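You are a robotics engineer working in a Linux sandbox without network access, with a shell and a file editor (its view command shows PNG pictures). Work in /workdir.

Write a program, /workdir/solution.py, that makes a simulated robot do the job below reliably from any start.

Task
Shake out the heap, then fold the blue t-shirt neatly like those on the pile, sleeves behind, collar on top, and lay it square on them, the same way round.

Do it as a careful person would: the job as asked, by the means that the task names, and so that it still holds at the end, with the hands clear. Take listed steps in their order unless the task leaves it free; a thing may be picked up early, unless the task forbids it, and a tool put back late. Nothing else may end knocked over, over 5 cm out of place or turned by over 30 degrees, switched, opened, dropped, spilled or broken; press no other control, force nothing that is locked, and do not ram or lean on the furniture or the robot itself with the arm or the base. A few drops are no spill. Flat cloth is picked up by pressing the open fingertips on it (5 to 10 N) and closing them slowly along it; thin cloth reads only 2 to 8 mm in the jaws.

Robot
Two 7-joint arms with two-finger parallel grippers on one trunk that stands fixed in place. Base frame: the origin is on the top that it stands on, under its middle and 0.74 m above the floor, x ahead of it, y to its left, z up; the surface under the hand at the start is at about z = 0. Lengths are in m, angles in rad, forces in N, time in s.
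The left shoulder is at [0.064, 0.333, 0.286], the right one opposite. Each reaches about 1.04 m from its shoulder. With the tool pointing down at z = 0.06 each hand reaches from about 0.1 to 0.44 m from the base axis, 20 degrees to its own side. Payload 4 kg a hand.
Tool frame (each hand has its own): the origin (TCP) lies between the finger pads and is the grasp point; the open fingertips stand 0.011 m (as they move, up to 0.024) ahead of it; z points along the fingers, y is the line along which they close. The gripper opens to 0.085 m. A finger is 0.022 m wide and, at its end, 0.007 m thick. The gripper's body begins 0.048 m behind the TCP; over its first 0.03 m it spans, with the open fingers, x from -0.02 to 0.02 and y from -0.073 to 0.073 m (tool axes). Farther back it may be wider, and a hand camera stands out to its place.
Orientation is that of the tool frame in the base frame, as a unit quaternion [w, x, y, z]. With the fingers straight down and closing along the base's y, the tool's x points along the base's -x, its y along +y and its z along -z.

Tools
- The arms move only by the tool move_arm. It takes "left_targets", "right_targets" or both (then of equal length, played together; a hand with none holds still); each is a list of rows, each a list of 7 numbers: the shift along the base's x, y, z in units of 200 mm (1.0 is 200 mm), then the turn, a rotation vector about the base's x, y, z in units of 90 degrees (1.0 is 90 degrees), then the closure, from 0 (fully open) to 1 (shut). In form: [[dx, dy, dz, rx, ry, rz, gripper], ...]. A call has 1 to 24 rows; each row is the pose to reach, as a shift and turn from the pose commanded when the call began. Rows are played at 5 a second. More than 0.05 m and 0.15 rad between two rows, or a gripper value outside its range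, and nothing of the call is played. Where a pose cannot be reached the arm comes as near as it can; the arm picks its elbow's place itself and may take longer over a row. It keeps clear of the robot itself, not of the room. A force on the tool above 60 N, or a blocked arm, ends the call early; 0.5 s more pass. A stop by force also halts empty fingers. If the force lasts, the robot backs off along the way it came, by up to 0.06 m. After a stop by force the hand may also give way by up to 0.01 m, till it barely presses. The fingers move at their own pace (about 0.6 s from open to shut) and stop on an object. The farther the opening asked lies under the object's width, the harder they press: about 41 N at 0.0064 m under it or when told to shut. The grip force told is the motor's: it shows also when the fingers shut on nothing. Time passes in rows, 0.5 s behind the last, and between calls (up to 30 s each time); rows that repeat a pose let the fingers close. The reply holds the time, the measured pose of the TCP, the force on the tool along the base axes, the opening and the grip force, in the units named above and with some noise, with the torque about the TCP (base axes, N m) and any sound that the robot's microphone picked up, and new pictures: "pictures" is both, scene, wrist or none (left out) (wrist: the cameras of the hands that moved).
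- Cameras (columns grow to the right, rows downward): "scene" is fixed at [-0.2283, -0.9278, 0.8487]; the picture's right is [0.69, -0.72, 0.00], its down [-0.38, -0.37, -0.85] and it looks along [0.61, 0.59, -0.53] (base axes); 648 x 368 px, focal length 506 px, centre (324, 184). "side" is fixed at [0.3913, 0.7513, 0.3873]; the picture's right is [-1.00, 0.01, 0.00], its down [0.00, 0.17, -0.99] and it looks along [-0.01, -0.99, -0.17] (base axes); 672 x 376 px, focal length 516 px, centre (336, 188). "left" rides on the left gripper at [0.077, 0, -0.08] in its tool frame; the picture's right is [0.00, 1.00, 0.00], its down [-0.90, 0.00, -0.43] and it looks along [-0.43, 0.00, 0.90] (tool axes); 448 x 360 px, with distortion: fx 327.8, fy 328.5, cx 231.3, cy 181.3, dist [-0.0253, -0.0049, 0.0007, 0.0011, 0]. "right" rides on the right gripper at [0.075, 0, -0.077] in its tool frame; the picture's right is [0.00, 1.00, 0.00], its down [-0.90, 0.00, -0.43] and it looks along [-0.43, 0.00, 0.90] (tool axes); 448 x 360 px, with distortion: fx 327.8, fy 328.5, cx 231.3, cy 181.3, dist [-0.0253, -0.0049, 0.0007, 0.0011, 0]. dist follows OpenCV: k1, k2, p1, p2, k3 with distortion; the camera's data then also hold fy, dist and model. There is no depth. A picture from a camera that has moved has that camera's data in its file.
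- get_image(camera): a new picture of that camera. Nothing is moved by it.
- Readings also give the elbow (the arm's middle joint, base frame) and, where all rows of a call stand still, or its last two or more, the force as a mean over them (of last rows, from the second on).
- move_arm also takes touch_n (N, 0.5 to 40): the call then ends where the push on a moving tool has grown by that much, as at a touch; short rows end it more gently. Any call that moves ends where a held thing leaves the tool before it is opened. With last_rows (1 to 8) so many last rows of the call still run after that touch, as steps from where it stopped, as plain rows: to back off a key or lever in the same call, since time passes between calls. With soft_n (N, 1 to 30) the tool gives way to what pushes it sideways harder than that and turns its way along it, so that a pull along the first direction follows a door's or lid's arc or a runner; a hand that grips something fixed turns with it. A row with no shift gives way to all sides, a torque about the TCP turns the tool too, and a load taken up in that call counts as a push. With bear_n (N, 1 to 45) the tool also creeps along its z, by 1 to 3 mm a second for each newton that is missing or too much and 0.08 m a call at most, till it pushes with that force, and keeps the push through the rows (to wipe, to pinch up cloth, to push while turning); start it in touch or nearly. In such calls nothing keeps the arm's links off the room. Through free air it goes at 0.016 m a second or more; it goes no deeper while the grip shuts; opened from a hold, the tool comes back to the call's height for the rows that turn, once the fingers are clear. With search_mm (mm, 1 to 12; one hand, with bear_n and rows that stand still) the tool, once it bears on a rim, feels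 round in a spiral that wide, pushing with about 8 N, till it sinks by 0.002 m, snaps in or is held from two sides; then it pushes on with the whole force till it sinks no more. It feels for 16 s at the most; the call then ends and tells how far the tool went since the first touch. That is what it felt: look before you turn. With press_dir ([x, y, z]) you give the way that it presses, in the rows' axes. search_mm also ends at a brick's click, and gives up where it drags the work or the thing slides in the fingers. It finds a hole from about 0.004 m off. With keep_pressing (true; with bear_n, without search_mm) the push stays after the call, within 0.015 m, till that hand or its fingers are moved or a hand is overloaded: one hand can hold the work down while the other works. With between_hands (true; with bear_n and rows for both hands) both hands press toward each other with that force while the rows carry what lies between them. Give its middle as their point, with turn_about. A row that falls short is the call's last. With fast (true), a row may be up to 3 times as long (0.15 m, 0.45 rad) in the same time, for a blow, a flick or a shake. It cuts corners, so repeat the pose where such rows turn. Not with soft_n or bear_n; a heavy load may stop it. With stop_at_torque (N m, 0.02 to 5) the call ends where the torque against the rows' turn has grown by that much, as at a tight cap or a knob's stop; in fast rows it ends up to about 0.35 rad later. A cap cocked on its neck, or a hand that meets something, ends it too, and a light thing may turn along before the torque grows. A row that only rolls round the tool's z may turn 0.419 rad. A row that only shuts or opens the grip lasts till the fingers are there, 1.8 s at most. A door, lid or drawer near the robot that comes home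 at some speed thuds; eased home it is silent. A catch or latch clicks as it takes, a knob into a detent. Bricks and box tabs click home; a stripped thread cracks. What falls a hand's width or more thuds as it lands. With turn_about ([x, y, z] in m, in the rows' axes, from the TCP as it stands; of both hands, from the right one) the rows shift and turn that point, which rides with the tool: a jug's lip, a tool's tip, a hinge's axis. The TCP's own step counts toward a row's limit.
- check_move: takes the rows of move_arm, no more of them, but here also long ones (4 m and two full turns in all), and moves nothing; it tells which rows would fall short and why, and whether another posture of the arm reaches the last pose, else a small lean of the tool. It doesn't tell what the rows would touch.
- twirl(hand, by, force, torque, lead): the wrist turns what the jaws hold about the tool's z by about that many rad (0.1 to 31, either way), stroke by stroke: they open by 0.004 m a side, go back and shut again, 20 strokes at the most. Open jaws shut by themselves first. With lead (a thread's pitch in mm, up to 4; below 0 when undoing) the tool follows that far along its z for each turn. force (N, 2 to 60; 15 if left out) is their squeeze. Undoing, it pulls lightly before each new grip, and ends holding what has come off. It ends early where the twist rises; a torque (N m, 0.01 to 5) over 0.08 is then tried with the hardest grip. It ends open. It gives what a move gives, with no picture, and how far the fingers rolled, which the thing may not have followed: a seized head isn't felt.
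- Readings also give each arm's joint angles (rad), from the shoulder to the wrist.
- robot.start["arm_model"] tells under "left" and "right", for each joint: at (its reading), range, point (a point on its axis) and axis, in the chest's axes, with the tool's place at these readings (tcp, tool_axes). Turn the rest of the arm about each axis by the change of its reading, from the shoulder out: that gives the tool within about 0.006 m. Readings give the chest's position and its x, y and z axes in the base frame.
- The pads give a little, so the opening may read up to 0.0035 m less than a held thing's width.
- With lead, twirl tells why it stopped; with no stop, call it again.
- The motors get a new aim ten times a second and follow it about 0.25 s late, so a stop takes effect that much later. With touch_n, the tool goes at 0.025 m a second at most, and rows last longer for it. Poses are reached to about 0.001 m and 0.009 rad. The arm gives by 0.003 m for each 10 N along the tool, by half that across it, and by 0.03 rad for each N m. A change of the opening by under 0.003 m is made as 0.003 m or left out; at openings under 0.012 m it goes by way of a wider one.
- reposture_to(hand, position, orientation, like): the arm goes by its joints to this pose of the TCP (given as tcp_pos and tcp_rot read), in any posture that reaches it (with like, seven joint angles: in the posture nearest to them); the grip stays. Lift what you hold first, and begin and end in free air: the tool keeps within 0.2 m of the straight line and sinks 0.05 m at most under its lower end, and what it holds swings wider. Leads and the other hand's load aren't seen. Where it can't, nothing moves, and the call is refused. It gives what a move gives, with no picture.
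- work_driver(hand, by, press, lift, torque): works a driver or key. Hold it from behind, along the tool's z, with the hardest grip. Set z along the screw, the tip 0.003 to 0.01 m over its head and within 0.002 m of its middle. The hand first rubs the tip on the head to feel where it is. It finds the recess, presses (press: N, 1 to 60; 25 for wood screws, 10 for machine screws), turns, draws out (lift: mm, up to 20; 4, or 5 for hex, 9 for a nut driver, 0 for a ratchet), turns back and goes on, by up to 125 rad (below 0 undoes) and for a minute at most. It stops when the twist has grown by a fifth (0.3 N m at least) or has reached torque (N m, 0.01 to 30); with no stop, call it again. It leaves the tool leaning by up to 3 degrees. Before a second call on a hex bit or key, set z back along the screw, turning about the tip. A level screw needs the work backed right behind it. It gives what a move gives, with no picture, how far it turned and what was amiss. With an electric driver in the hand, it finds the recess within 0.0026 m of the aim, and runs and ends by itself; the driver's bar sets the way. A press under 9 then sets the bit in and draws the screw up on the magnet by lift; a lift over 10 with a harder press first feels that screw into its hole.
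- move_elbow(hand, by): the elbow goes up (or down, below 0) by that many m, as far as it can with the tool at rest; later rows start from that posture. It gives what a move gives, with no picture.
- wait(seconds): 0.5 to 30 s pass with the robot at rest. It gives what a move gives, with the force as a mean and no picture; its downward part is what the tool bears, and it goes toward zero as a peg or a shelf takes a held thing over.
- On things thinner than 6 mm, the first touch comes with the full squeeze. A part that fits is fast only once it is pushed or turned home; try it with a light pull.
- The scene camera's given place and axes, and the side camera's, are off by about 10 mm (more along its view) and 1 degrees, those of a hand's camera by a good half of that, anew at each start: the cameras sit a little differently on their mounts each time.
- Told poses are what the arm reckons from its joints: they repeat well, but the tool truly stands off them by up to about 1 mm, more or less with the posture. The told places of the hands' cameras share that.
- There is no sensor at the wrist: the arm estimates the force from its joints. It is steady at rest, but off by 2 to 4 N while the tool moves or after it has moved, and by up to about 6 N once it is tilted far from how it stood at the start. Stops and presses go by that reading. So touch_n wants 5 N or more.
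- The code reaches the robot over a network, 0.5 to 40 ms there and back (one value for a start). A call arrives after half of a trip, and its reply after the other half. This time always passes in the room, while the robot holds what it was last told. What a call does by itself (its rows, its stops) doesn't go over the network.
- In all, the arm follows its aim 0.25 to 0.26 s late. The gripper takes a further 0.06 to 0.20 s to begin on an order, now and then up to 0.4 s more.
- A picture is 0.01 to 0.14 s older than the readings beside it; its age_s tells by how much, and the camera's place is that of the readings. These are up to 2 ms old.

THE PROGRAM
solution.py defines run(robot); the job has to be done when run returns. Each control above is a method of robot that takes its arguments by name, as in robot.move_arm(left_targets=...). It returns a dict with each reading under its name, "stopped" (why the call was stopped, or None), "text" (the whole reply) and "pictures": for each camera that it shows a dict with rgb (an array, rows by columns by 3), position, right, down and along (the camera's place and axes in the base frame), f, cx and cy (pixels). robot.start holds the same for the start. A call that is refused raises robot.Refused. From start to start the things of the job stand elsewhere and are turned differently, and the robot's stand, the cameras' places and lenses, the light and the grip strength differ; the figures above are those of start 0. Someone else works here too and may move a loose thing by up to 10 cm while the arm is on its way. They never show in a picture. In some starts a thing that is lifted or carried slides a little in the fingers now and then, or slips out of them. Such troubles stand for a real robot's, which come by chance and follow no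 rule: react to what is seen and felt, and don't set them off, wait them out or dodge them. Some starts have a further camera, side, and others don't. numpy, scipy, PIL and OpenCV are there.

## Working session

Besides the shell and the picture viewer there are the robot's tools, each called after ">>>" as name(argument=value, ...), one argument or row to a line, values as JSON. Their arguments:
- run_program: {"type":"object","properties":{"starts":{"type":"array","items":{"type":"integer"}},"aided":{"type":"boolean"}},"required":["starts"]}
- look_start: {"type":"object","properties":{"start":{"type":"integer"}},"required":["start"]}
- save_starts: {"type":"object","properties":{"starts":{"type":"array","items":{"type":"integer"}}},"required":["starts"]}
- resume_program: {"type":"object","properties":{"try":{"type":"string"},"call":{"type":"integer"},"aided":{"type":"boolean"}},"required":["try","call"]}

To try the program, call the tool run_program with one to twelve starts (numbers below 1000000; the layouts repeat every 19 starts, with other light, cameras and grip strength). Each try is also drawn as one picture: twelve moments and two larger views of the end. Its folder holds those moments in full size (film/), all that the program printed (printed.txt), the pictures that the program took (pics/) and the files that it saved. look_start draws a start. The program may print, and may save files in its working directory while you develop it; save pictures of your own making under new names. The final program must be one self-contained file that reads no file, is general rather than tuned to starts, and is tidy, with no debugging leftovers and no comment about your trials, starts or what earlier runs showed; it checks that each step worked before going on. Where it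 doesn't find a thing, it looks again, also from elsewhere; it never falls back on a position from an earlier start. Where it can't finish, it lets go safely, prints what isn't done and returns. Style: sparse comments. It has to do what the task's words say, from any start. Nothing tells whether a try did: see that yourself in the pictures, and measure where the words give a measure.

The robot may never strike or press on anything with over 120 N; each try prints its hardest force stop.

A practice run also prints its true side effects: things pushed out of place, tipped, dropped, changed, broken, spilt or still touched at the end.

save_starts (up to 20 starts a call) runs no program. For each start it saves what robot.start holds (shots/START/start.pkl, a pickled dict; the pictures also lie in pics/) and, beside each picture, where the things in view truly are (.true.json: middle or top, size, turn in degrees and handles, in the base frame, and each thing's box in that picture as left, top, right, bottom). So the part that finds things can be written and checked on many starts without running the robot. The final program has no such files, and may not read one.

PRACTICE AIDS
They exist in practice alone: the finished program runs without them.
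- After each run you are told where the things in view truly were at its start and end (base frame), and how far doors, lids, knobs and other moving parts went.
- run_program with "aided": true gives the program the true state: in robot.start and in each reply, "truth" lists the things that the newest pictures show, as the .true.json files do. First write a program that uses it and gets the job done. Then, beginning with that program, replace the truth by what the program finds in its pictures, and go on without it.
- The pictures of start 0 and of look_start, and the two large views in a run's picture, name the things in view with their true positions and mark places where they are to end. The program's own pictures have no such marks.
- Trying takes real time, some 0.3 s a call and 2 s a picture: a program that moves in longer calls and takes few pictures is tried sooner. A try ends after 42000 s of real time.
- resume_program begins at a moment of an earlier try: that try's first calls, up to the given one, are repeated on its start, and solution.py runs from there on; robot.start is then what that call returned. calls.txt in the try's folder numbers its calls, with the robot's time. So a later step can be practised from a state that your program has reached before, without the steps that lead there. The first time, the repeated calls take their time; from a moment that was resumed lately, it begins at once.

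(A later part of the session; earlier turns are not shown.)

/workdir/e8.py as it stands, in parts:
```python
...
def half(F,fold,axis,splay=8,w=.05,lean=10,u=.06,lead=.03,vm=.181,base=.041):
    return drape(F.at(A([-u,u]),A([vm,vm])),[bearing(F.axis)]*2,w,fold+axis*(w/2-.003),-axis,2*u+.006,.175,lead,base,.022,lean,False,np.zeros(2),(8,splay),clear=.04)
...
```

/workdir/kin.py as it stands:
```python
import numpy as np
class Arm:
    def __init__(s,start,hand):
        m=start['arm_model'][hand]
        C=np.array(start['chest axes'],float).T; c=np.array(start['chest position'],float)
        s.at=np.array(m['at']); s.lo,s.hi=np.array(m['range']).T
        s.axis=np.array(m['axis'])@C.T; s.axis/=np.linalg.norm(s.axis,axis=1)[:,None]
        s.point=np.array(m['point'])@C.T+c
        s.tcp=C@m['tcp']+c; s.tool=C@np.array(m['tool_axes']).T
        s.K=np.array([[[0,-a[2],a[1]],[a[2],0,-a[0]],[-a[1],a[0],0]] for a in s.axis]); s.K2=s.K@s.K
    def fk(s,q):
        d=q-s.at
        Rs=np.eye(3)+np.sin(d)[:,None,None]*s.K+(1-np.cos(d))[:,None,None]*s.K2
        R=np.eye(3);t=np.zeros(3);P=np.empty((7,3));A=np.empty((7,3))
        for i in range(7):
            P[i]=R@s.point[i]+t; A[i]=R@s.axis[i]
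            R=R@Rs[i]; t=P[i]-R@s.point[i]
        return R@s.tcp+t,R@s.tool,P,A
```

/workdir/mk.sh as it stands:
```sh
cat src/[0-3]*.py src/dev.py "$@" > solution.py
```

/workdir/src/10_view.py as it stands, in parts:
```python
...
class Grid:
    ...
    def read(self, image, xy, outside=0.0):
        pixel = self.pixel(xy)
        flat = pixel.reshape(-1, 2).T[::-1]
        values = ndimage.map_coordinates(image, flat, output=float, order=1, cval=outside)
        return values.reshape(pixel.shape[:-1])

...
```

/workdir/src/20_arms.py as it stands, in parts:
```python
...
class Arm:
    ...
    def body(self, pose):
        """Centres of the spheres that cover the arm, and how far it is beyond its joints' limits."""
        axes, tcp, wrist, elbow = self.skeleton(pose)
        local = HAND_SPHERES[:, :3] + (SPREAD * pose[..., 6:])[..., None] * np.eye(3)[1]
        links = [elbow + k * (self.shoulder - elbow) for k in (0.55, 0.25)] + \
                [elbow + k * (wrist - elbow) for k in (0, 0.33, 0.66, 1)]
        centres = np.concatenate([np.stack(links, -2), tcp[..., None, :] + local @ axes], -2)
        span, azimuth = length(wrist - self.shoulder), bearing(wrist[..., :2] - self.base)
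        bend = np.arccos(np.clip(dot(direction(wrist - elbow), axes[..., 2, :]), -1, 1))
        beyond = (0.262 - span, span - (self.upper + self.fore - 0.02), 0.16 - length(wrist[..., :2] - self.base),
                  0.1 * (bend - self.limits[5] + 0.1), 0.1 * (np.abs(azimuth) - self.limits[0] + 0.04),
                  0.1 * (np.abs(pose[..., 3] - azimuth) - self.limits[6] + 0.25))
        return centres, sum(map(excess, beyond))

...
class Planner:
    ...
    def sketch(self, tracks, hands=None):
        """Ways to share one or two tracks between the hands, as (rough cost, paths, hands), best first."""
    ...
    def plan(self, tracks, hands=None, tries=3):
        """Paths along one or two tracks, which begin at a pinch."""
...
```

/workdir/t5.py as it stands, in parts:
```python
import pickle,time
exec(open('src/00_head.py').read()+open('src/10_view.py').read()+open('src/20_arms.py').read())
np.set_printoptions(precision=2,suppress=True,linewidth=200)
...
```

```bash
cd /workdir && cat src/30_eye.py src/dev.py e8.py
```

```text
# ---------------------------------------------------------------- looking

class Eye:
    """The right hand's camera."""

    def __init__(self, body):
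        self.body, self.mount = body, np.zeros(6)
        self.lens = View(body.robot.start['pictures']['right'])
        axes = tool_axes(body.pose['right'])
        self.offset = axes @ (self.lens.position - tool_point(body.pose['right']))
        self.turn = self.lens.axes @ axes.T

    def snap(self):
        view = View(self.body.robot.get_image(camera='right')['pictures']['right']).correct(self.mount)
        return view.hide_fingers().hide_spheres(self.body.planner.arms['left'].body(self.body.pose['left'])[0], RADII)

    def vantages(self, target, heights):
        """Poses within reach from which the target lies ahead of the fingers."""
        planner = self.body.planner
        yaw, pitch, roll, z, aim = (a.ravel() for a in np.meshgrid(
            np.arange(-180, 180, 15) * DEG, (-0.3, -0.1, 0.1, 0.3), (-0.25, 0, 0.25), heights, (0.1, 0.3)))
        poses = np.column_stack([0 * z, 0 * z, z, yaw, pitch, roll, z * 0 + WIDEST])
        ray = np.einsum('nj,nji->ni', at_height(np.column_stack([0 * aim, -aim]), 1.0) @ self.turn, tool_axes(poses))
        camera = tool_point(poses) + self.offset @ tool_axes(poses)
        poses[:, :2] = target - (camera - ray * (camera[:, 2:] / ray[:, 2:]))[:, :2]
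        azimuth = planner.arms['right'].azimuth(poses)
        poses[:, 3] = azimuth + wrap(yaw - azimuth)
        strain = planner.together((planner.rest['left'], poses))
        usable = strain < strain.min() + 0.5
        return poses[usable], -direction(ray)[usable, 2]

    def sees(self, poses, points):
        axes = tool_axes(poses)
        camera = tool_point(poses) + self.offset @ axes
        local = (at_height(points, 0.0) - camera[:, None]) @ np.swapaxes(self.turn @ axes, 1, 2)
        x, y = np.moveaxis(local[..., :2] / np.maximum(local[..., 2:], 1e-3), -1, 0)
        return (np.abs(x) < 0.62) & (y > -0.51) & ((y < 0.06) | (np.abs(x) < 0.19) & (y < 0.4))

    def look(self, points, heights=(0.36, 0.44), most=3, least=1):
        """Pictures that together show all the points."""
        poses, steepness = self.vantages(points.mean(0), heights)
        seen, open_points, views = self.sees(poses, points), np.ones(len(points)), []
        novelty = np.ones(len(poses))
        while len(views) < most and (len(views) < least or open_points.any()):
            way = np.abs(poses[:, 3] - self.body.pose['right'][3])
            k = np.argmax((seen @ (open_points + 0.3)) / len(points) + 0.8 * steepness - 0.02 * way - 0.2 * poses[:, 2] + 0.3 * novelty)
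            self.body.travel({'right': poses[k]})
            views.append(self.snap())
            open_points *= ~seen[k]
            novelty = np.minimum(novelty, np.abs(wrap(poses[:, 3] - poses[k, 3])) / 2)
        return views


def disc(centre, radius):
    points = Grid.around(centre, radius, radius / 6).xy.reshape(-1, 2) + radius / 12
    return points[length(points - centre) < radius]


import os, time, pickle
SID = int(os.environ.get('SID') or os.getcwd().split('start')[-1].split('_')[0])
np.set_printoptions(precision=3, suppress=True, linewidth=250)
def log(*a): print(*a, file=open('log.txt', 'a'))
class Spy:
    def __init__(s, robot):
        s.robot, s.start, s.Refused, s.t, s.shots, s.last, s.n, s.name = robot, robot.start, robot.Refused, 0, [], robot.start, 0, ''
        s.planner = Planner(robot.start); s.calls = []
    def __getattr__(s, name):
        def call(**kw):
            t = time.time()
            try: r = getattr(s.robot, name)(**kw)
            except s.Refused as e:
                log('REFUSED', name, e); raise
            s.n += 1
            if name == 'get_image':
                s.shots.append(dict(cam=kw['camera'], name=s.name, pic=r['pictures'][kw['camera']], truth=r.get('truth'), read=s.last, n=s.n))
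                pickle.dump(s.shots, open('log.pkl', 'wb')); return r
            if name == 'check_move':
                log('check', r['text']); return r
            s.last = {k: v for k, v in r.items() if k != 'pictures'}
            s.calls.append((name, kw, s.last)); pickle.dump(s.calls, open('calls.pkl', 'wb'))
            rows = len(kw.get('left_targets') or kw.get('right_targets') or [])
            out = []
            for h in HANDS:
                if h + '_targets' in kw or kw.get('hand') == h:
                    out.append('| %s %s F%s w%.4f q%s' % (h[0], np.array(r[h + '_tcp_pos']), np.round(r[h + '_contact_force']).astype(int), r[h + '_grip_width'], np.round(r[h + '_joint angles'], 1)))
            log('#%d t=%.1f %s r%d %.1fs/%.0f' % (s.n, r['time_s'], name[:9], rows, r['time_s'] - s.t, time.time() - t), *[k for k in kw if k in ('fast', 'touch_n')], *out, r['stopped'] or '',
                *[l for l in r['text'].split('\n') if not l.startswith(('left_', 'right_', 'chest', 'time', 'left joints allow', 'right joints allow'))])
            s.t = r['time_s']; return r
        return call
import traceback
HALF, LONG = 0.143, 0.385
A=np.array
DRY='SID' in os.environ
@dataclass
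class Frame:
    hem: np.ndarray
    axis: np.ndarray
    def at(self,u,v): return self.hem+np.multiply.outer(u,across(self.axis))+np.multiply.outer(v,self.axis)
def drape(points,closings,w,end,heading,span,drop,lead=.04,base=0,zend=.012,lean=0,align=True,peel=None,splay=(0,0),z0=-.001,turn=None,clear=.07):
    """points[0] ends on heading's left. frames: 0 open 1 shut 2-6 rise 7 dip 8-11 lay"""
    mid=points.mean(0); chord=points[0]-points[-1]; a0=bearing(chord)
    if turn is None: turn=wrap(bearing(across(heading))-a0)
    start=end-heading*(drop+lead); top=base+drop+clear
    if peel is None:
        s=A([0,.12,.4,.7,1,1,1,1,1,1]); p=0*s; peel=np.zeros(2); zs=[.05,.14,.6*top+.05,.9*top,top]
    else:
        s=A([0,0,.33,.67,1,1,1,1,1,1]); p=A([.15,1,.67,.33,0,0,0,0,0,0]); zs=[.06,drop+.03,top,top,top]
    back=A([drop+lead]*7+[.45*drop,.025,0])
    mids=mid+s[:,None]*(start-mid)+np.outer(drop+lead-back,heading)+np.outer(p,peel)
    zs=A(zs+[top-.08]+list(base+A([drop+.025,.55*drop,.038+zend,zend])))
    halves=(length(chord)+s*(span-length(chord)))[:,None]/2*unit(a0+s*turn)
    leans=np.outer([0,0,0,0,0,0,0,.4,.9,1],heading)*lean*DEG; tracks=[]
    for k,sign in enumerate((1,-1)[:len(points)]):
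        rest=wrap(2*(bearing(heading)-closings[k]-turn))/2*align
        tracks.append(np.vstack([make_poses([points[k]]*2,z0,closings[k],sign*splay[k]*DEG*unit(a0),A([w,0])),
            make_poses(mids+sign*halves,zs,closings[k]+s*(turn+rest),leans+sign*splay[k]*DEG*unit(a0+s*turn))]))
    return tracks
def under(F,sg,h=.11,back=.11,e=.015,lean=0,f=(.08,.088),w=.04,vs=(.022,.338),taut=.004):
    o=sg*across(F.axis)
    s=A([0,0,-.015,-.6*back,-back,-back,-back+.3*(back+e),-back+.6*(back+e),-back+.85*(back+e),e])
    z=A([-.001,-.001,.03,.8*h,h,h,.66*h+.004,.33*h+.008,.06*h+.011,.011]); l=A([0,0,0,.3,.6,.7,.9,1,1,1])*lean*DEG
    t=A([0,0,1,1,1,1,1,1,1,1])*taut; op=A([w]+[0]*9)
    return [make_poses(F.at(sg*(g+s),v+k*t),z,bearing(o),np.outer(l,o),op) for v,k,g in zip(vs,(-1,1),f)]
def half(F,fold,axis,splay=8,w=.05,lean=10,u=.06,lead=.03,vm=.181,base=.041):
    return drape(F.at(A([-u,u]),A([vm,vm])),[bearing(F.axis)]*2,w,fold+axis*(w/2-.003),-axis,2*u+.006,.175,lead,base,.022,lean,False,np.zeros(2),(8,splay),clear=.04)
def carry(p,i,w,fin,d,drop,lean,base,lead=.03,peel=.09):
    return drape(A([p]),[bearing(i)],w,fin,d,0,drop,lead,base,.022,lean,False,i*peel,z0=.002,turn=wrap(bearing(d)-bearing(-i)),clear=.04)
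OUTLINE=A([[s*u,v] for s in(1,-1) for u,v in((0,0),(.07,0),(HALF,0),(HALF,.07),(HALF,.14),(.16,.21),(.18,.29),(.125,.35),(.05,.385),(0,.38),(.07,.1),(.07,.25))])
def room(P,pile,xy):
    n,o=P.wall; t=across(n); c,e=pile
    q=np.abs(np.stack([(xy-c)@e,(xy-c)@across(e)],-1))-[.1,.09]
    known=np.vstack([P.posts[:3,:2],c]); 
    return np.min([o-xy@n,(length(xy[...,None,:]-P.posts[:4,:2])-P.posts[:4,2]).min(-1),length(np.maximum(q,0))-.012,
        xy@n-(known@n).min()+.04,xy@t-(known@t).min()+.08,(known@t).max()+.08-xy@t,length(xy-[.216,.42])-.08+(n[1]>.3)],0)
def hem_tracks(F0,f0,F,f,mode='perp',w=.04,v=.028,u=.125,lead=.04,lean=0):
    pts=F0.at(A([-u,u])*f0*f,A([v,v])); perp=mode=='perp'
    return drape(pts,[bearing(F0.axis if perp else across(F0.axis))]*2,w,F.at(0,v+w/2*perp),-F.axis,2*u+.005-w*(not perp),.385-v-w/2*perp,lead,lean=lean,align=False)
SOFT=A([0,0,0,0,0,.02,.035,.01,0,0,0,0]*2)
def fold_cost(P,pile,F,last,limit=1e9):
    cost=(np.maximum(.03-SOFT-room(P,pile,F.at(*OUTLINE.T)),0).max()/.012)**2
    for make,idx,hands in [(lambda:last(F),[0,3,4,5,8,11],('right','left')),(lambda:hem_tracks(F,1,F,1),[6,9,11],None)]+[(lambda sg=sg:under(F,sg),[0,4,9],None) for sg in(1,-1)]:
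        if cost>limit: break
        cost+=P.sketch([t[idx] for t in make()],hands)[0][0]
    return cost
def best_places(P,pile,last):
    res=[]
    C=Grid((0,-.4),(.6,.4),.03).xy.reshape(-1,2); C=C[room(P,pile,C)>.14]
    for a in np.arange(0,360,15)*DEG:
        best=(min([40]+[r[0]+8 for r in res]),None)
        for c in sorted(C,key=lambda c:length(c-[.32,0]))[:70]:
            F=Frame(c-unit(a)*LONG/2,unit(a))
            if (room(P,pile,F.at(*OUTLINE.T))+SOFT).min()<-.002: continue
            k=fold_cost(P,pile,F,last,best[0])
            if k<best[0]: best=k,F
        if best[1]: res.append(best)
    return sorted(res,key=lambda r:r[0])
def first_place(P,pile,pts,cl,finals,f,face=None):
    res=[]; C=Grid((0,-.4),(.6,.4),.04).xy.reshape(-1,2); C=C[room(P,pile,C)>.13]
    out=A([[s*u,v] for s in(1,-1) for u,v in((0,0),(HALF,0),(HALF,.1),(HALF,.2),(.2,.27),(.1,.28),(0,.28))])
    for a in np.arange(0,360,20)*DEG:
        Fs=[Frame(c-unit(a)*.14,unit(a)) for c in C]; rs=A([room(P,pile,F.at(*out.T)).min() for F in Fs])
        for k in np.argsort(-rs)[:4]:
            for sg in ([face] if face else (1,-1)):
                F=Fs[k]; tr=drape(pts[::sg],cl[::sg],.04,F.at(0,.27),F.axis,.42,.27,.02)
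                res.append((P.sketch([t[[0,4,6,9,11]] for t in tr])[0][0]+(max(.035-rs[k],0)/.012)**2,F,sg,tr))
    res.sort(key=lambda r:r[0]); best=(1e9,)
    for c,F,sg,tr in res[:25]:
        for c2,F2 in finals[:8]:
            if c+c2<best[0]:
                k=c+c2+P.sketch([t[[0,4,6,9,11]] for t in hem_tracks(F,sg,F2,f)])[0][0]
                if k<best[0]: best=k,F,sg,tr,F2
    return best
class Exp:
    def __init__(s,robot):
        s.r=Spy(robot); s.b=Body(s.r); s.P=s.b.planner; s.eye=Eye(s.b)
        s.P.wall=find_wall([View(robot.start['pictures'][h]).hide_fingers() for h in HANDS],s.P.posts[:2,:2])
        s.P.choose_rests(A([.33,-.05]))
    def truth(s,name='blue t-shirt'):
        for T in [l['truth'] for l in s.r.shots[::-1]]+[s.r.start['truth']]:
            c=[t for t in T or [] if t['name']==name]
            if c: return max(c,key=lambda t:t['centre'][2])
    def side(s,name):
        s.r.name=name
        for c in('scene','side'):
            if c in s.r.start['pictures']: s.r.get_image(camera=c)
    def wrist(s,name):
        s.r.name=name
        for c in HANDS: s.r.get_image(camera=c)
    def look(s,name,c,r,**k):
        s.r.name=name; s.eye.look(disc(c,r),**k); s.side(name); t=s.truth()
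        log('LOOK',name,A(t['own_corners']).tolist(),t['neck'],t['lies_open'],t['top_z'],t['corners'])
    def plan(s,name,tracks,**k):
        assert min(t[:,2].min() for t in tracks)>-.002
        p=s.P.plan(tracks,**k); log('PLAN',name,p.hands,'cost %.1f strain %.1f'%(p.cost,p.strain),'pitch',(p.paths[:,[0,-1],4:6]/DEG).round().ravel())
        if p.strain>200: raise GiveUp('plan')
        return p
    def pinch(s,p,**k):
        w=s.b.pinch(p,**k); log('HELD',A(w)*1000); return w
    def release(s,rel,w):
        b=s.b
        if rel=='spread':
            G={h:raised(b.pose[h],-.012) for h in HANDS}; d=A([*s.heading*w/4,0,0,0,0,w/2]); b.move({h:[G[h],G[h]+d,G[h]+2*d] for h in HANDS}); b.withdraw(HANDS)
        else: b.let_go(HANDS,w)
    def hang(s,name,p,rel,w):
        b=s.b; b.move(p.part(slice(2,7))); b.move(p.part([7,6,7,6,6]),fast=True); s.side(name+'hang'); b.move(p.part(slice(8,None))); s.release(rel,w)
    def fold(s,name,tracks,w=.03,stop=5,frames=None,**k):
        p=s.plan(name,tracks,**k); b=s.b; s.pinch(p,press=None if len(tracks)>1 else 9)
        idx=frames or list(range(2,p.paths.shape[1])); n=idx.index(stop)+1
        b.move(p.part(idx[:n])); s.side(name+'up'); b.move(p.part(idx[n:])); s.side(name+'held'); b.let_go(p.hands,w)
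    def frame(s,F,neck=True):
        if DRY: return F,LONG
        t=s.truth(); C=A(t['own_corners'])[:,:2]; m=C[:2].mean(0); n=A(t['neck'])[:2]
        return Frame(m,direction(n-m)),length(n-m)+.01
LAY=[2,3,4,5,6,8,9,10,11]
V={# hem(w,v)  side a (h,back,e,lean) side b  f   half(w,lean,u,lead)  short
 456:((.04,.028),(.13,.13,.01,0),(.11,.12,.025,0),(.08,.088),(.05,10,.06,.03),None),
 210:((.045,.03),(.13,.12,.005,20),(.11,.11,.02,20),(.075,.088),(.04,0,.06,.03),None),
 251:((.04,.022),(.15,.14,.01,0),(.115,.13,.035,0),(.088,.088),(.05,25,.065,.03),None),
 195:((.04,.034),(.12,.12,.015,0),(.1,.12,.025,0),(.072,.086),(.04,15,.06,.05),None),
 216:((.04,.028),(.13,.13,.01,25),(.11,.12,.025,25),(.08,.088),(.05,10,.06,.02),None),
 198:((.05,.03),(.14,.13,0,0),(.12,.12,.02,0),(.08,.092),(.04,10,.065,.03),None),
 200:((.04,.028),(.13,.13,.01,10),(.1,.13,.03,10),(.075,.088),(.06,10,.06,.03),None),
 202:((.04,.025),(.14,.15,.02,0),(.11,.11,.015,0),(.085,.085),(.04,0,.06,.01),None),
 205:((.04,.028),(.13,.11,.01,0),(.11,.1,.025,0),(.08,.088),(.04,-10,.06,.01),None),
 208:((.04,.028),(.13,.13,.01,0),(.11,.12,.025,0),(.08,.088),(.05,0,.06,.03),('on',.09,.04)),
 475:((.045,.028),(.13,.13,.01,0),(.12,.13,.03,0),(.08,.088),(.05,10,.06,.03),('again',.1,0)),
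 494:((.04,.028),(.13,.13,.01,0),(.11,.12,.025,0),(.078,.09),(.04,20,.06,.03),('on',.085,.06))}
def main(robot):
    e=Exp(robot); b=e.b; P=e.P; hem,sa,sb,ff,hf,short=V[SID]; f=1
    if not e.truth('folded blue t-shirt'): e.look('find',A([.35,-.4]),.15)
    p=e.truth('folded blue t-shirt'); pile=A(p['centre'][:2]),unit((p['yaw']+90)*DEG)
    e.look('pile',pile[0],.12,heights=(.22,.3),most=3,least=3)
    goal=pile[0]-pile[1]*.1; off=pile[1]*short[1]+across(pile[1])*short[2] if short else 0
    F=Frame(pile[0],pile[1]); cs=[P.sketch([t[[8,9,11]] for t in half(F,goal+off,pile[1],sp,*hf)],('right','left'))[0][0]+(sp/25)**2 for sp in(8,18,28)]
    sp=(8,18,28)[np.argmin(cs)]; last=lambda F:half(F,goal+off,pile[1],sp,*hf); log('splay',A(cs))
    finals=best_places(P,pile,last); e.look('heap',A(e.truth()['centre'][:2]),.12,heights=(.28,.34),most=2,least=2); t=e.truth(); C=A(t['own_corners'])[:,:2]
    rot=bearing(C[3]-C[2])-bearing(A([.475-.518,-.155+.349])); tf=lambda q:C[2]+(q[0]-.518)*unit(rot)+(q[1]+.349)*across(unit(rot))
    cost,F1,sg,tracks,F=first_place(P,pile,A([tf((.465,-.158)),tf((.518,-.343))]),A([22*DEG,0])+rot,finals,f,1)
    log('cost %.1f'%cost,F1.at(0,.14),round(bearing(F1.axis)/DEG),F.at(0,.19),round(bearing(F.axis)/DEG)); P.choose_rests(F.at(0,LONG/2))
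    p=e.plan('s1',tracks); e.pinch(p,hover=.13); e.hang('s1',p,'drop',.035); e.look('s1',F1.at(0,.14),.2,most=2,least=2)
    for attempt in range(3):
        F0=F1
        if not DRY:
            C=A(e.truth()['own_corners'])[:,:2]; F0=Frame(C[:2].mean(0),across(direction(C[1]-C[0]))*sg)
        p=e.plan('s2',hem_tracks(F0,sg,F,f,'perp',*hem))
        if min(e.pinch(p))>.0006: break
        b.let_go(HANDS,.04); e.look('retry',F1.at(0,.14),.2,most=1); hem=(.05,.035,.12)
    e.heading=-F.axis; e.hang('s2',p,'spread',hem[0]); e.look('s2',F.at(0,.19),.22,most=2,least=2)
    F,L=e.frame(F); log('F',F,L)
    if not DRY and e.truth()['lies_open']<.7: return
    for k,(sg,par) in enumerate(((-1,sa),(1,sb))):
        if k and not DRY:
            t=e.truth(); c=A(t['own_corners'])[0,:2]; n=A(t['neck'][:2])
            ax=unit(bearing(n-c)+np.arcsin(HALF/length(n-c))); F=Frame(c-across(ax)*HALF,ax); log('F',F)
        e.fold('side%d'%k,under(F,sg,*par,f=ff,vs=(.022,L-.047))); e.look('side%d'%k,F.at(0,.19),.2,most=1)
    if not DRY:
        K=A(e.truth()['corners'])[:,:2]; K=K[np.argsort((K-F.hem)@F.axis)]; m=K[:2].mean(0); F=Frame(m,direction(A(e.truth()['neck'][:2])-m))
    log('F',F); p=e.plan('half',last(F),hands=('right','left')); e.pinch(p)
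    b.move(p.part(LAY[:5])); e.side('halfup'); b.move(p.part(LAY[5:])); e.side('halfheld')
    if short and short[0]=='on':
        b.let_go(['left'],.035); q=b.pose['right']; b.move({'right':[q+A([*(-off*k),0,0,0,0,0]) for k in(.33,.67,1)]}); b.let_go(['right'],.035)
    else: b.let_go(HANDS,.035)
    if short and short[0]=='again':
        e.look('half',pile[0]+off,.12,heights=(.25,.3),most=1); d=pile[1]; w=.05; q=goal+off+d*.032
        tr=make_poses([q,q,q-d*.02,q-off*.6,q-off+d*.01],A([.043,.043,.062,.062,.06]),bearing(d),opening=A([w,0,0,0,0]))
        e.fold('carry',[tr],.045,3,hands=('right',))
    e.look('end',pile[0],.12,heights=(.25,.3),most=2,least=2)
def run(robot):
    try: main(robot)
    except Exception: log(traceback.format_exc()); print('exception')
Body.move = Body.play
```

```bash
cd /workdir && python3 - <<'E'
s=open('e8.py').read()
s=s.replace("cs=[P.sketch([t[[8,9,11]] for t in half(F,goal+off,pile[1],sp,*hf)],('right','left'))[0][0]+(sp/25)**2 for sp in(8,18,28)]","cs=[P.plan([t[[8,8,9,10,11]] for t in half(F,goal+off,pile[1],sp,*hf)],('right','left'),2).cost+(sp/14)**2 for sp in(8,18,28)]")
open('e8.py','w').write(s)
s=open('src/20_arms.py').read()
s=s.replace("self.limits[6] + 0.25","self.limits[6] + 0.4")
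open('src/20_arms.py','w').write(s)
E
sh mk.sh e8.py && time python3 fake.py 456 210 251 195 216 198 200 202 205 208 475 494 2>&1 | tail -40; grep -h -E "splay|PLAN half" /tmp/dry/{456,210,251,195,216,198,200,202,205,208,475,494}/log.txt
```

```text
456 0 sim 146 s cpu 12 {} []
210 1 sim 144 s cpu 5 {} ['s1 0. -11. -11. 18. 0. 21. -24.]']
251 4 sim 139 s cpu 10 {} []
195 5 sim 141 s cpu 6 {'rj4': (0.01, 58)} []
216 7 sim 160 s cpu 13 {} []
198 8 sim 138 s cpu 8 {} []
200 10 sim 139 s cpu 6 {} ['s1 0. -22. -14. 10. 0. 27. -16.]']
202 12 sim 154 s cpu 10 {} ['s1 0. 0. 0. 22. 0. 0. 0.]']
205 15 sim 153 s cpu 13 {} ['s1 0. -0. -0. 18. 0. 0. -0.]']
208 18 sim 149 s cpu 12 {} []
475 0 sim 162 s cpu 12 {} []
494 0 sim 151 s cpu 11 {} []
splay [2.661 2.646 4.711]
PLAN half ('right', 'left') cost 0.6 strain 0.0 pitch [-24.   0. -22.  -3.  14.  -0.  10.  11.]
splay [0.432 1.719 4.   ]
PLAN half ('right', 'left') cost 0.1 strain 0.0 pitch [10.  0.  8.  4. 10.  0.  8.  1.]
splay [4.889 4.955 6.791]
PLAN half ('right', 'left') cost 2.4 strain 0.0 pitch [-17.   0. -20.  -1.  17.  -0.   8.  30.]
splay [ 1.59   3.539 77.989]
PLAN half ('right', 'left') cost 0.5 strain 0.0 pitch [10. -0.  6.  2. 10. -0.  6. 17.]
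splay [5.895 4.119 4.706]
PLAN half ('right', 'left') cost 1.7 strain 0.1 pitch [-25.   0. -28.  11.  13.  -0.   8.  10.]
splay [1.25  1.842 4.048]
PLAN half ('right', 'left') cost 0.9 strain 0.0 pitch [-17.  -0. -15.   4.  17.   0.  14.  11.]
splay [2.212 1.933 4.   ]
PLAN half ('right', 'left') cost 0.4 strain 0.0 pitch [-24.  -0. -23.  10.  14.   0.  12.  10.]
splay [5.593 3.731 4.36 ]
PLAN half ('right', 'left') cost 1.4 strain 0.0 pitch [-24.  -0. -33.  -3.  13.   0.   8.   0.]
splay [18.7   15.106 13.562]
PLAN half ('right', 'left') cost 4.0 strain 0.2 pitch [30. -0. 37.  2. -8.  0. -8. 10.]
splay [2.944 3.828 6.841]
PLAN half ('right', 'left') cost 1.9 strain 0.1 pitch [-19.  -0. -11. -18.  19.   0.  19.   5.]
splay [2.568 2.154 4.   ]
PLAN half ('right', 'left') cost 0.5 strain 0.0 pitch [-24.   0. -24.  11.  14.  -0.  11.  10.]
splay [1.979 5.182 4.076]
PLAN half ('right', 'left') cost 1.6 strain 0.0 pitch [-19.   0. -18.  11.  19.  -0.  15.  21.]
real	1m58.279s
user	2m11.211s
sys	0m1.467s
```

>>> run_program(
  starts=[456,210,251,195,216,198,200,202,205,208,475,494],
  aided=true,
)

```text
start 456: the program ran to its end; ended at 188 s after 132 calls; force stops 0; side effects: none; picture: runs/012_start456/film.png
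truly, at the start (base frame, m): blue t-shirt middle [0.473, -0.26, 0.034], its own corners (two of the hem, then the upper outer ends) [[0.379, -0.24, 0.002], [0.455, -0.294, 0.001], [0.518, -0.349, 0.001], [0.475, -0.156, 0.001]], the middle of its top edge [0.579, -0.256, 0.009], 24% lying open; folded blue t-shirt middle [0.261, -0.486, 0.03], turned -77.0 degrees; folded blue t-shirt middle [0.254, -0.479, 0.01], turned -80.0 degrees
truly, at the end (base frame, m): blue t-shirt middle [0.247, -0.49, 0.054], its own corners (two of the hem, then the upper outer ends) [[0.307, -0.422, 0.046], [0.336, -0.537, 0.053], [0.292, -0.51, 0.061], [0.277, -0.469, 0.048]], the middle of its top edge [0.345, -0.454, 0.042], 32% lying open; folded blue t-shirt middle [0.261, -0.486, 0.03], turned -77.0 degrees; folded blue t-shirt middle [0.254, -0.479, 0.01], turned -80.0 degrees; label feeder middle [0.216, 0.42, 0.038], turned -90.0 degrees

start 210: the program ran to its end; ended at 186 s after 143 calls; force stops 0; side effects: none; picture: runs/012_start210/film.png
truly, at the start (base frame, m): blue t-shirt middle [0.431, 0.029, 0.034], its own corners (two of the hem, then the upper outer ends) [[0.374, -0.048, 0.002], [0.454, -0.001, 0.001], [0.53, 0.033, 0.001], [0.337, 0.074, 0.001]], the middle of its top edge [0.471, 0.127, 0.009], 23% lying open; folded blue t-shirt middle [0.365, -0.295, 0.03], turned -33.0 degrees; folded blue t-shirt middle [0.355, -0.295, 0.01], turned -35.0 degrees
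truly, at the end (base frame, m): blue t-shirt middle [0.368, -0.308, 0.05], its own corners (two of the hem, then the upper outer ends) [[0.35, -0.21, 0.052], [0.483, -0.309, 0.002], [0.466, -0.28, 0.042], [0.384, -0.259, 0.046]], the middle of its top edge [0.409, -0.213, 0.042], 36% lying open; dispatch carton front flap middle [0.332, -0.657, -0.03], turned to 6.0 degrees (shut -90.0, open 60.0)
truly, parts that move: dispatch carton front flap turns from -90 (shut) to 60 (open) degrees: 6 at the start, 6 to 6 on the way, 6 at the end

start 251: the program ran to its end; ended at 187 s after 144 calls; force stops 0; side effects: none; picture: runs/012_start251/film.png
truly, at the start (base frame, m): blue t-shirt middle [0.501, -0.142, 0.034], its own corners (two of the hem, then the upper outer ends) [[0.44, -0.216, 0.002], [0.522, -0.173, 0.001], [0.6, -0.142, 0.001], [0.409, -0.092, 0.001]], the middle of its top edge [0.545, -0.045, 0.009], 23% lying open; folded blue t-shirt middle [0.347, -0.482, 0.03], turned -55.0 degrees
truly, at the end (base frame, m): blue t-shirt middle [0.337, -0.499, 0.047], its own corners (two of the hem, then the upper outer ends) [[0.314, -0.353, 0.002], [0.436, -0.542, 0.008], [0.429, -0.556, 0.038], [0.356, -0.461, 0.045]], the middle of its top edge [0.422, -0.434, 0.043], 37% lying open; dispatch carton front flap middle [0.438, -0.763, -0.03], turned to 6.0 degrees (shut -90.0, open 60.0)
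truly, parts that move: dispatch carton front flap turns from -90 (shut) to 60 (open) degrees: 6 at the start, 6 to 6 on the way, 6 at the end

start 195: the program ran to its end; ended at 168 s after 140 calls; force stops 0; side effects: none; picture: runs/012_start195/film.png
truly, at the start (base frame, m): blue t-shirt middle [0.451, -0.077, 0.034], its own corners (two of the hem, then the upper outer ends) [[0.368, -0.124, 0.002], [0.46, -0.114, 0.001], [0.543, -0.114, 0.001], [0.383, 0.003, 0.001]], the middle of its top edge [0.528, -0.004, 0.009], 23% lying open; folded blue t-shirt middle [0.384, -0.316, 0.03], turned -21.0 degrees; folded blue t-shirt middle [0.374, -0.318, 0.01], turned -24.0 degrees
truly, at the end (base frame, m): blue t-shirt middle [0.379, -0.33, 0.053], its own corners (two of the hem, then the upper outer ends) [[0.335, -0.219, 0.047], [0.482, -0.294, 0.057], [0.437, -0.322, 0.059], [0.386, -0.285, 0.045]], the middle of its top edge [0.416, -0.241, 0.043], 33% lying open; folded blue t-shirt middle [0.384, -0.316, 0.03], turned -21.0 degrees
truly, parts that move: dispatch carton front flap turns from -90 (shut) to 60 (open) degrees: 6 at the start, 6 to 6 on the way, 6 at the end

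start 216: the program ran to its end; ended at 188 s after 146 calls; force stops 0; side effects: none; picture: runs/012_start216/film.png
truly, at the start (base frame, m): blue t-shirt middle [0.573, -0.176, 0.034], its own corners (two of the hem, then the upper outer ends) [[0.547, -0.268, 0.002], [0.606, -0.197, 0.001], [0.665, -0.138, 0.001], [0.469, -0.167, 0.001]], the middle of its top edge [0.577, -0.07, 0.009], 24% lying open; folded blue t-shirt middle [0.507, -0.487, 0.03], turned -67.0 degrees; folded blue t-shirt middle [0.497, -0.489, 0.01], turned -70.0 degrees
truly, at the end (base frame, m): blue t-shirt middle [0.499, -0.499, 0.052], its own corners (two of the hem, then the upper outer ends) [[0.531, -0.411, 0.047], [0.6, -0.545, 0.046], [0.573, -0.532, 0.053], [0.517, -0.453, 0.046]], the middle of its top edge [0.598, -0.447, 0.043], 35% lying open; dispatch carton front flap middle [0.509, -0.834, -0.03], turned to 6.0 degrees (shut -90.0, open 60.0)
truly, parts that move: dispatch carton front flap turns from -90 (shut) to 60 (open) degrees: 6 at the start, 6 to 6 on the way, 6 at the end

start 198: the program ran to its end; ended at 180 s after 141 calls; force stops 0; side effects: none; picture: runs/012_start198/film.png
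truly, at the start (base frame, m): blue t-shirt middle [0.352, 0.001, 0.034], its own corners (two of the hem, then the upper outer ends) [[0.305, -0.082, 0.002], [0.379, -0.026, 0.001], [0.451, 0.016, 0.001], [0.253, 0.035, 0.001]], the middle of its top edge [0.381, 0.103, 0.009], 24% lying open; folded blue t-shirt middle [0.322, -0.396, 0.03], turned -67.0 degrees; folded blue t-shirt middle [0.312, -0.397, 0.01], turned -69.0 degrees
truly, at the end (base frame, m): blue t-shirt middle [0.308, -0.395, 0.048], its own corners (two of the hem, then the upper outer ends) [[0.349, -0.267, 0.027], [0.417, -0.451, 0.04], [0.372, -0.431, 0.052], [0.348, -0.375, 0.047]], the middle of its top edge [0.388, -0.359, 0.049], 35% lying open; folded blue t-shirt middle [0.322, -0.396, 0.03], turned -67.0 degrees; folded blue t-shirt middle [0.312, -0.397, 0.01], turned -69.0 degrees; dispatch carton front flap middle [0.368, -0.693, -0.03], turned to 6.0 degrees (shut -90.0, open 60.0)
truly, parts that move: dispatch carton front flap turns from -90 (shut) to 60 (open) degrees: 6 at the start, 6 to 6 on the way, 6 at the end

start 200: the program ran to its end; ended at 181 s after 138 calls; force stops 0; side effects: none; picture: runs/012_start200/film.png
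truly, at the start (base frame, m): blue t-shirt middle [0.482, -0.027, 0.034], its own corners (two of the hem, then the upper outer ends) [[0.416, -0.096, 0.002], [0.501, -0.06, 0.001], [0.581, -0.036, 0.001], [0.394, 0.03, 0.001]], the middle of its top edge [0.535, 0.065, 0.009], 23% lying open; folded blue t-shirt middle [0.375, -0.299, 0.03], turned -45.0 degrees; folded blue t-shirt middle [0.367, -0.3, 0.01], turned -48.0 degrees
truly, at the end (base frame, m): blue t-shirt middle [0.368, -0.31, 0.054], its own corners (two of the hem, then the upper outer ends) [[0.39, -0.224, 0.05], [0.445, -0.308, 0.052], [0.442, -0.3, 0.052], [0.403, -0.26, 0.046]], the middle of its top edge [0.431, -0.228, 0.042], 34% lying open; folded blue t-shirt middle [0.375, -0.299, 0.03], turned -45.0 degrees; folded blue t-shirt middle [0.367, -0.3, 0.01], turned -48.0 degrees
truly, parts that move: dispatch carton front flap turns from -90 (shut) to 60 (open) degrees: 6 at the start, 6 to 6 on the way, 6 at the end

start 202: the program ran to its end; ended at 194 s after 143 calls; force stops 0; side effects: none; picture: runs/012_start202/film.png
truly, at the start (base frame, m): blue t-shirt middle [0.577, -0.098, 0.034], its own corners (two of the hem, then the upper outer ends) [[0.52, -0.176, 0.002], [0.6, -0.129, 0.001], [0.676, -0.094, 0.001], [0.482, -0.053, 0.001]], the middle of its top edge [0.617, 0.0, 0.009], 24% lying open; folded blue t-shirt middle [0.546, -0.478, 0.03], turned -52.0 degrees; folded blue t-shirt middle [0.538, -0.479, 0.01], turned -55.0 degrees
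truly, at the end (base frame, m): blue t-shirt middle [0.538, -0.495, 0.052], its own corners (two of the hem, then the upper outer ends) [[0.553, -0.4, 0.049], [0.64, -0.53, 0.026], [0.616, -0.5, 0.045], [0.55, -0.452, 0.046]], the middle of its top edge [0.616, -0.414, 0.042], 35% lying open; folded blue t-shirt middle [0.546, -0.478, 0.03], turned -52.0 degrees; folded blue t-shirt middle [0.538, -0.479, 0.01], turned -55.0 degrees; dispatch carton front flap middle [0.509, -0.834, -0.03], turned to 6.0 degrees (shut -90.0, open 60.0)
truly, parts that move: dispatch carton front flap turns from -90 (shut) to 60 (open) degrees: 6 at the start, 6 to 6 on the way, 6 at the end

start 205: the program ran to its end; ended at 190 s after 135 calls; force stops 0; side effects: none; picture: runs/012_start205/film.png
truly, at the start (base frame, m): blue t-shirt middle [0.529, -0.434, 0.034], its own corners (two of the hem, then the upper outer ends) [[0.434, -0.443, 0.002], [0.522, -0.472, 0.001], [0.598, -0.506, 0.001], [0.501, -0.334, 0.001]], the middle of its top edge [0.63, -0.399, 0.009], 24% lying open; folded blue t-shirt middle [0.248, -0.586, 0.03], turned -121.0 degrees; folded blue t-shirt middle [0.239, -0.576, 0.01], turned -123.0 degrees
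truly, at the end (base frame, m): blue t-shirt middle [0.239, -0.584, 0.052], its own corners (two of the hem, then the upper outer ends) [[0.359, -0.561, 0.049], [0.244, -0.688, 0.024], [0.256, -0.672, 0.05], [0.279, -0.602, 0.05]], the middle of its top edge [0.325, -0.62, 0.046], 34% lying open; folded blue t-shirt middle [0.248, -0.586, 0.03], turned -121.0 degrees; folded blue t-shirt middle [0.239, -0.576, 0.01], turned -123.0 degrees; label feeder middle [0.216, 0.32, 0.038], turned -90.0 degrees

start 208: the program ran to its end; ended at 181 s after 128 calls; force stops 0; side effects: none; picture: runs/012_start208/film.png
truly, at the start (base frame, m): blue t-shirt middle [0.456, -0.262, 0.034], its own corners (two of the hem, then the upper outer ends) [[0.361, -0.269, 0.002], [0.448, -0.299, 0.001], [0.524, -0.335, 0.001], [0.43, -0.161, 0.001]], the middle of its top edge [0.557, -0.229, 0.009], 24% lying open; folded blue t-shirt middle [0.15, -0.515, 0.03], turned -70.0 degrees; folded blue t-shirt middle [0.142, -0.509, 0.01], turned -73.0 degrees
truly, at the end (base frame, m): blue t-shirt middle [0.163, -0.528, 0.048], its own corners (two of the hem, then the upper outer ends) [[0.214, -0.439, 0.025], [0.246, -0.581, 0.036], [0.229, -0.588, 0.047], [0.229, -0.502, 0.037]], the middle of its top edge [0.257, -0.521, 0.016], 34% lying open; folded blue t-shirt middle [0.127, -0.541, 0.03], turned -83.0 degrees; folded blue t-shirt middle [0.135, -0.518, 0.01], turned -76.0 degrees; dispatch carton front flap middle [-0.03, -0.75, -0.03], turned to 6.0 degrees (shut -90.0, open 60.0); label feeder middle [0.216, 0.42, 0.038], turned -90.0 degrees
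truly, parts that move: dispatch carton front flap turns from -90 (shut) to 60 (open) degrees: 6 at the start, 6 to 6 on the way, 6 at the end; dispatch carton left flap turns from -90 (shut) to 60 (open) degrees: 7 at the start, 7 to 7 on the way, 7 at the end

start 475: the program ran to its end; ended at 212 s after 151 calls; force stops 0; side effects: none; picture: runs/012_start475/film.png
truly, at the start (base frame, m): blue t-shirt middle [0.473, -0.26, 0.034], its own corners (two of the hem, then the upper outer ends) [[0.379, -0.24, 0.002], [0.455, -0.294, 0.001], [0.518, -0.349, 0.001], [0.475, -0.155, 0.001]], the middle of its top edge [0.579, -0.256, 0.009], 24% lying open; folded blue t-shirt middle [0.261, -0.486, 0.03], turned -77.0 degrees; folded blue t-shirt middle [0.254, -0.479, 0.01], turned -80.0 degrees
truly, at the end (base frame, m): blue t-shirt middle [0.259, -0.489, 0.053], its own corners (two of the hem, then the upper outer ends) [[0.314, -0.403, 0.042], [0.343, -0.54, 0.042], [0.316, -0.517, 0.047], [0.286, -0.471, 0.05]], the middle of its top edge [0.349, -0.469, 0.045], 30% lying open; folded blue t-shirt middle [0.228, -0.493, 0.03], turned -78.0 degrees; folded blue t-shirt middle [0.253, -0.479, 0.01], turned -80.0 degrees; label feeder middle [0.216, 0.42, 0.038], turned -90.0 degrees
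truly, parts that move: dispatch carton front flap turns from -90 (shut) to 60 (open) degrees: 6 at the start, 6 to 6 on the way, 6 at the end

start 494: the program ran to its end; ended at 186 s after 135 calls; force stops 0; side effects: none; picture: runs/012_start494/film.png
truly, at the start (base frame, m): blue t-shirt middle [0.473, -0.26, 0.034], its own corners (two of the hem, then the upper outer ends) [[0.379, -0.24, 0.002], [0.455, -0.294, 0.001], [0.518, -0.349, 0.001], [0.475, -0.156, 0.001]], the middle of its top edge [0.579, -0.256, 0.009], 24% lying open; folded blue t-shirt middle [0.261, -0.486, 0.03], turned -77.0 degrees; folded blue t-shirt middle [0.254, -0.479, 0.01], turned -80.0 degrees
truly, at the end (base frame, m): blue t-shirt middle [0.263, -0.495, 0.048], its own corners (two of the hem, then the upper outer ends) [[0.319, -0.395, 0.026], [0.346, -0.567, 0.035], [0.324, -0.53, 0.05], [0.306, -0.474, 0.049]], the middle of its top edge [0.356, -0.488, 0.018], 34% lying open; folded blue t-shirt middle [0.229, -0.52, 0.03], turned -89.0 degrees; folded blue t-shirt middle [0.25, -0.485, 0.01], turned -81.0 degrees
truly, parts that move: dispatch carton front flap turns from -90 (shut) to 60 (open) degrees: 6 at the start, 6 to 6 on the way, 6 at the end; dispatch carton left flap turns from -90 (shut) to 60 (open) degrees: 7 at the start, 7 to 7 on the way, 7 at the end
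```

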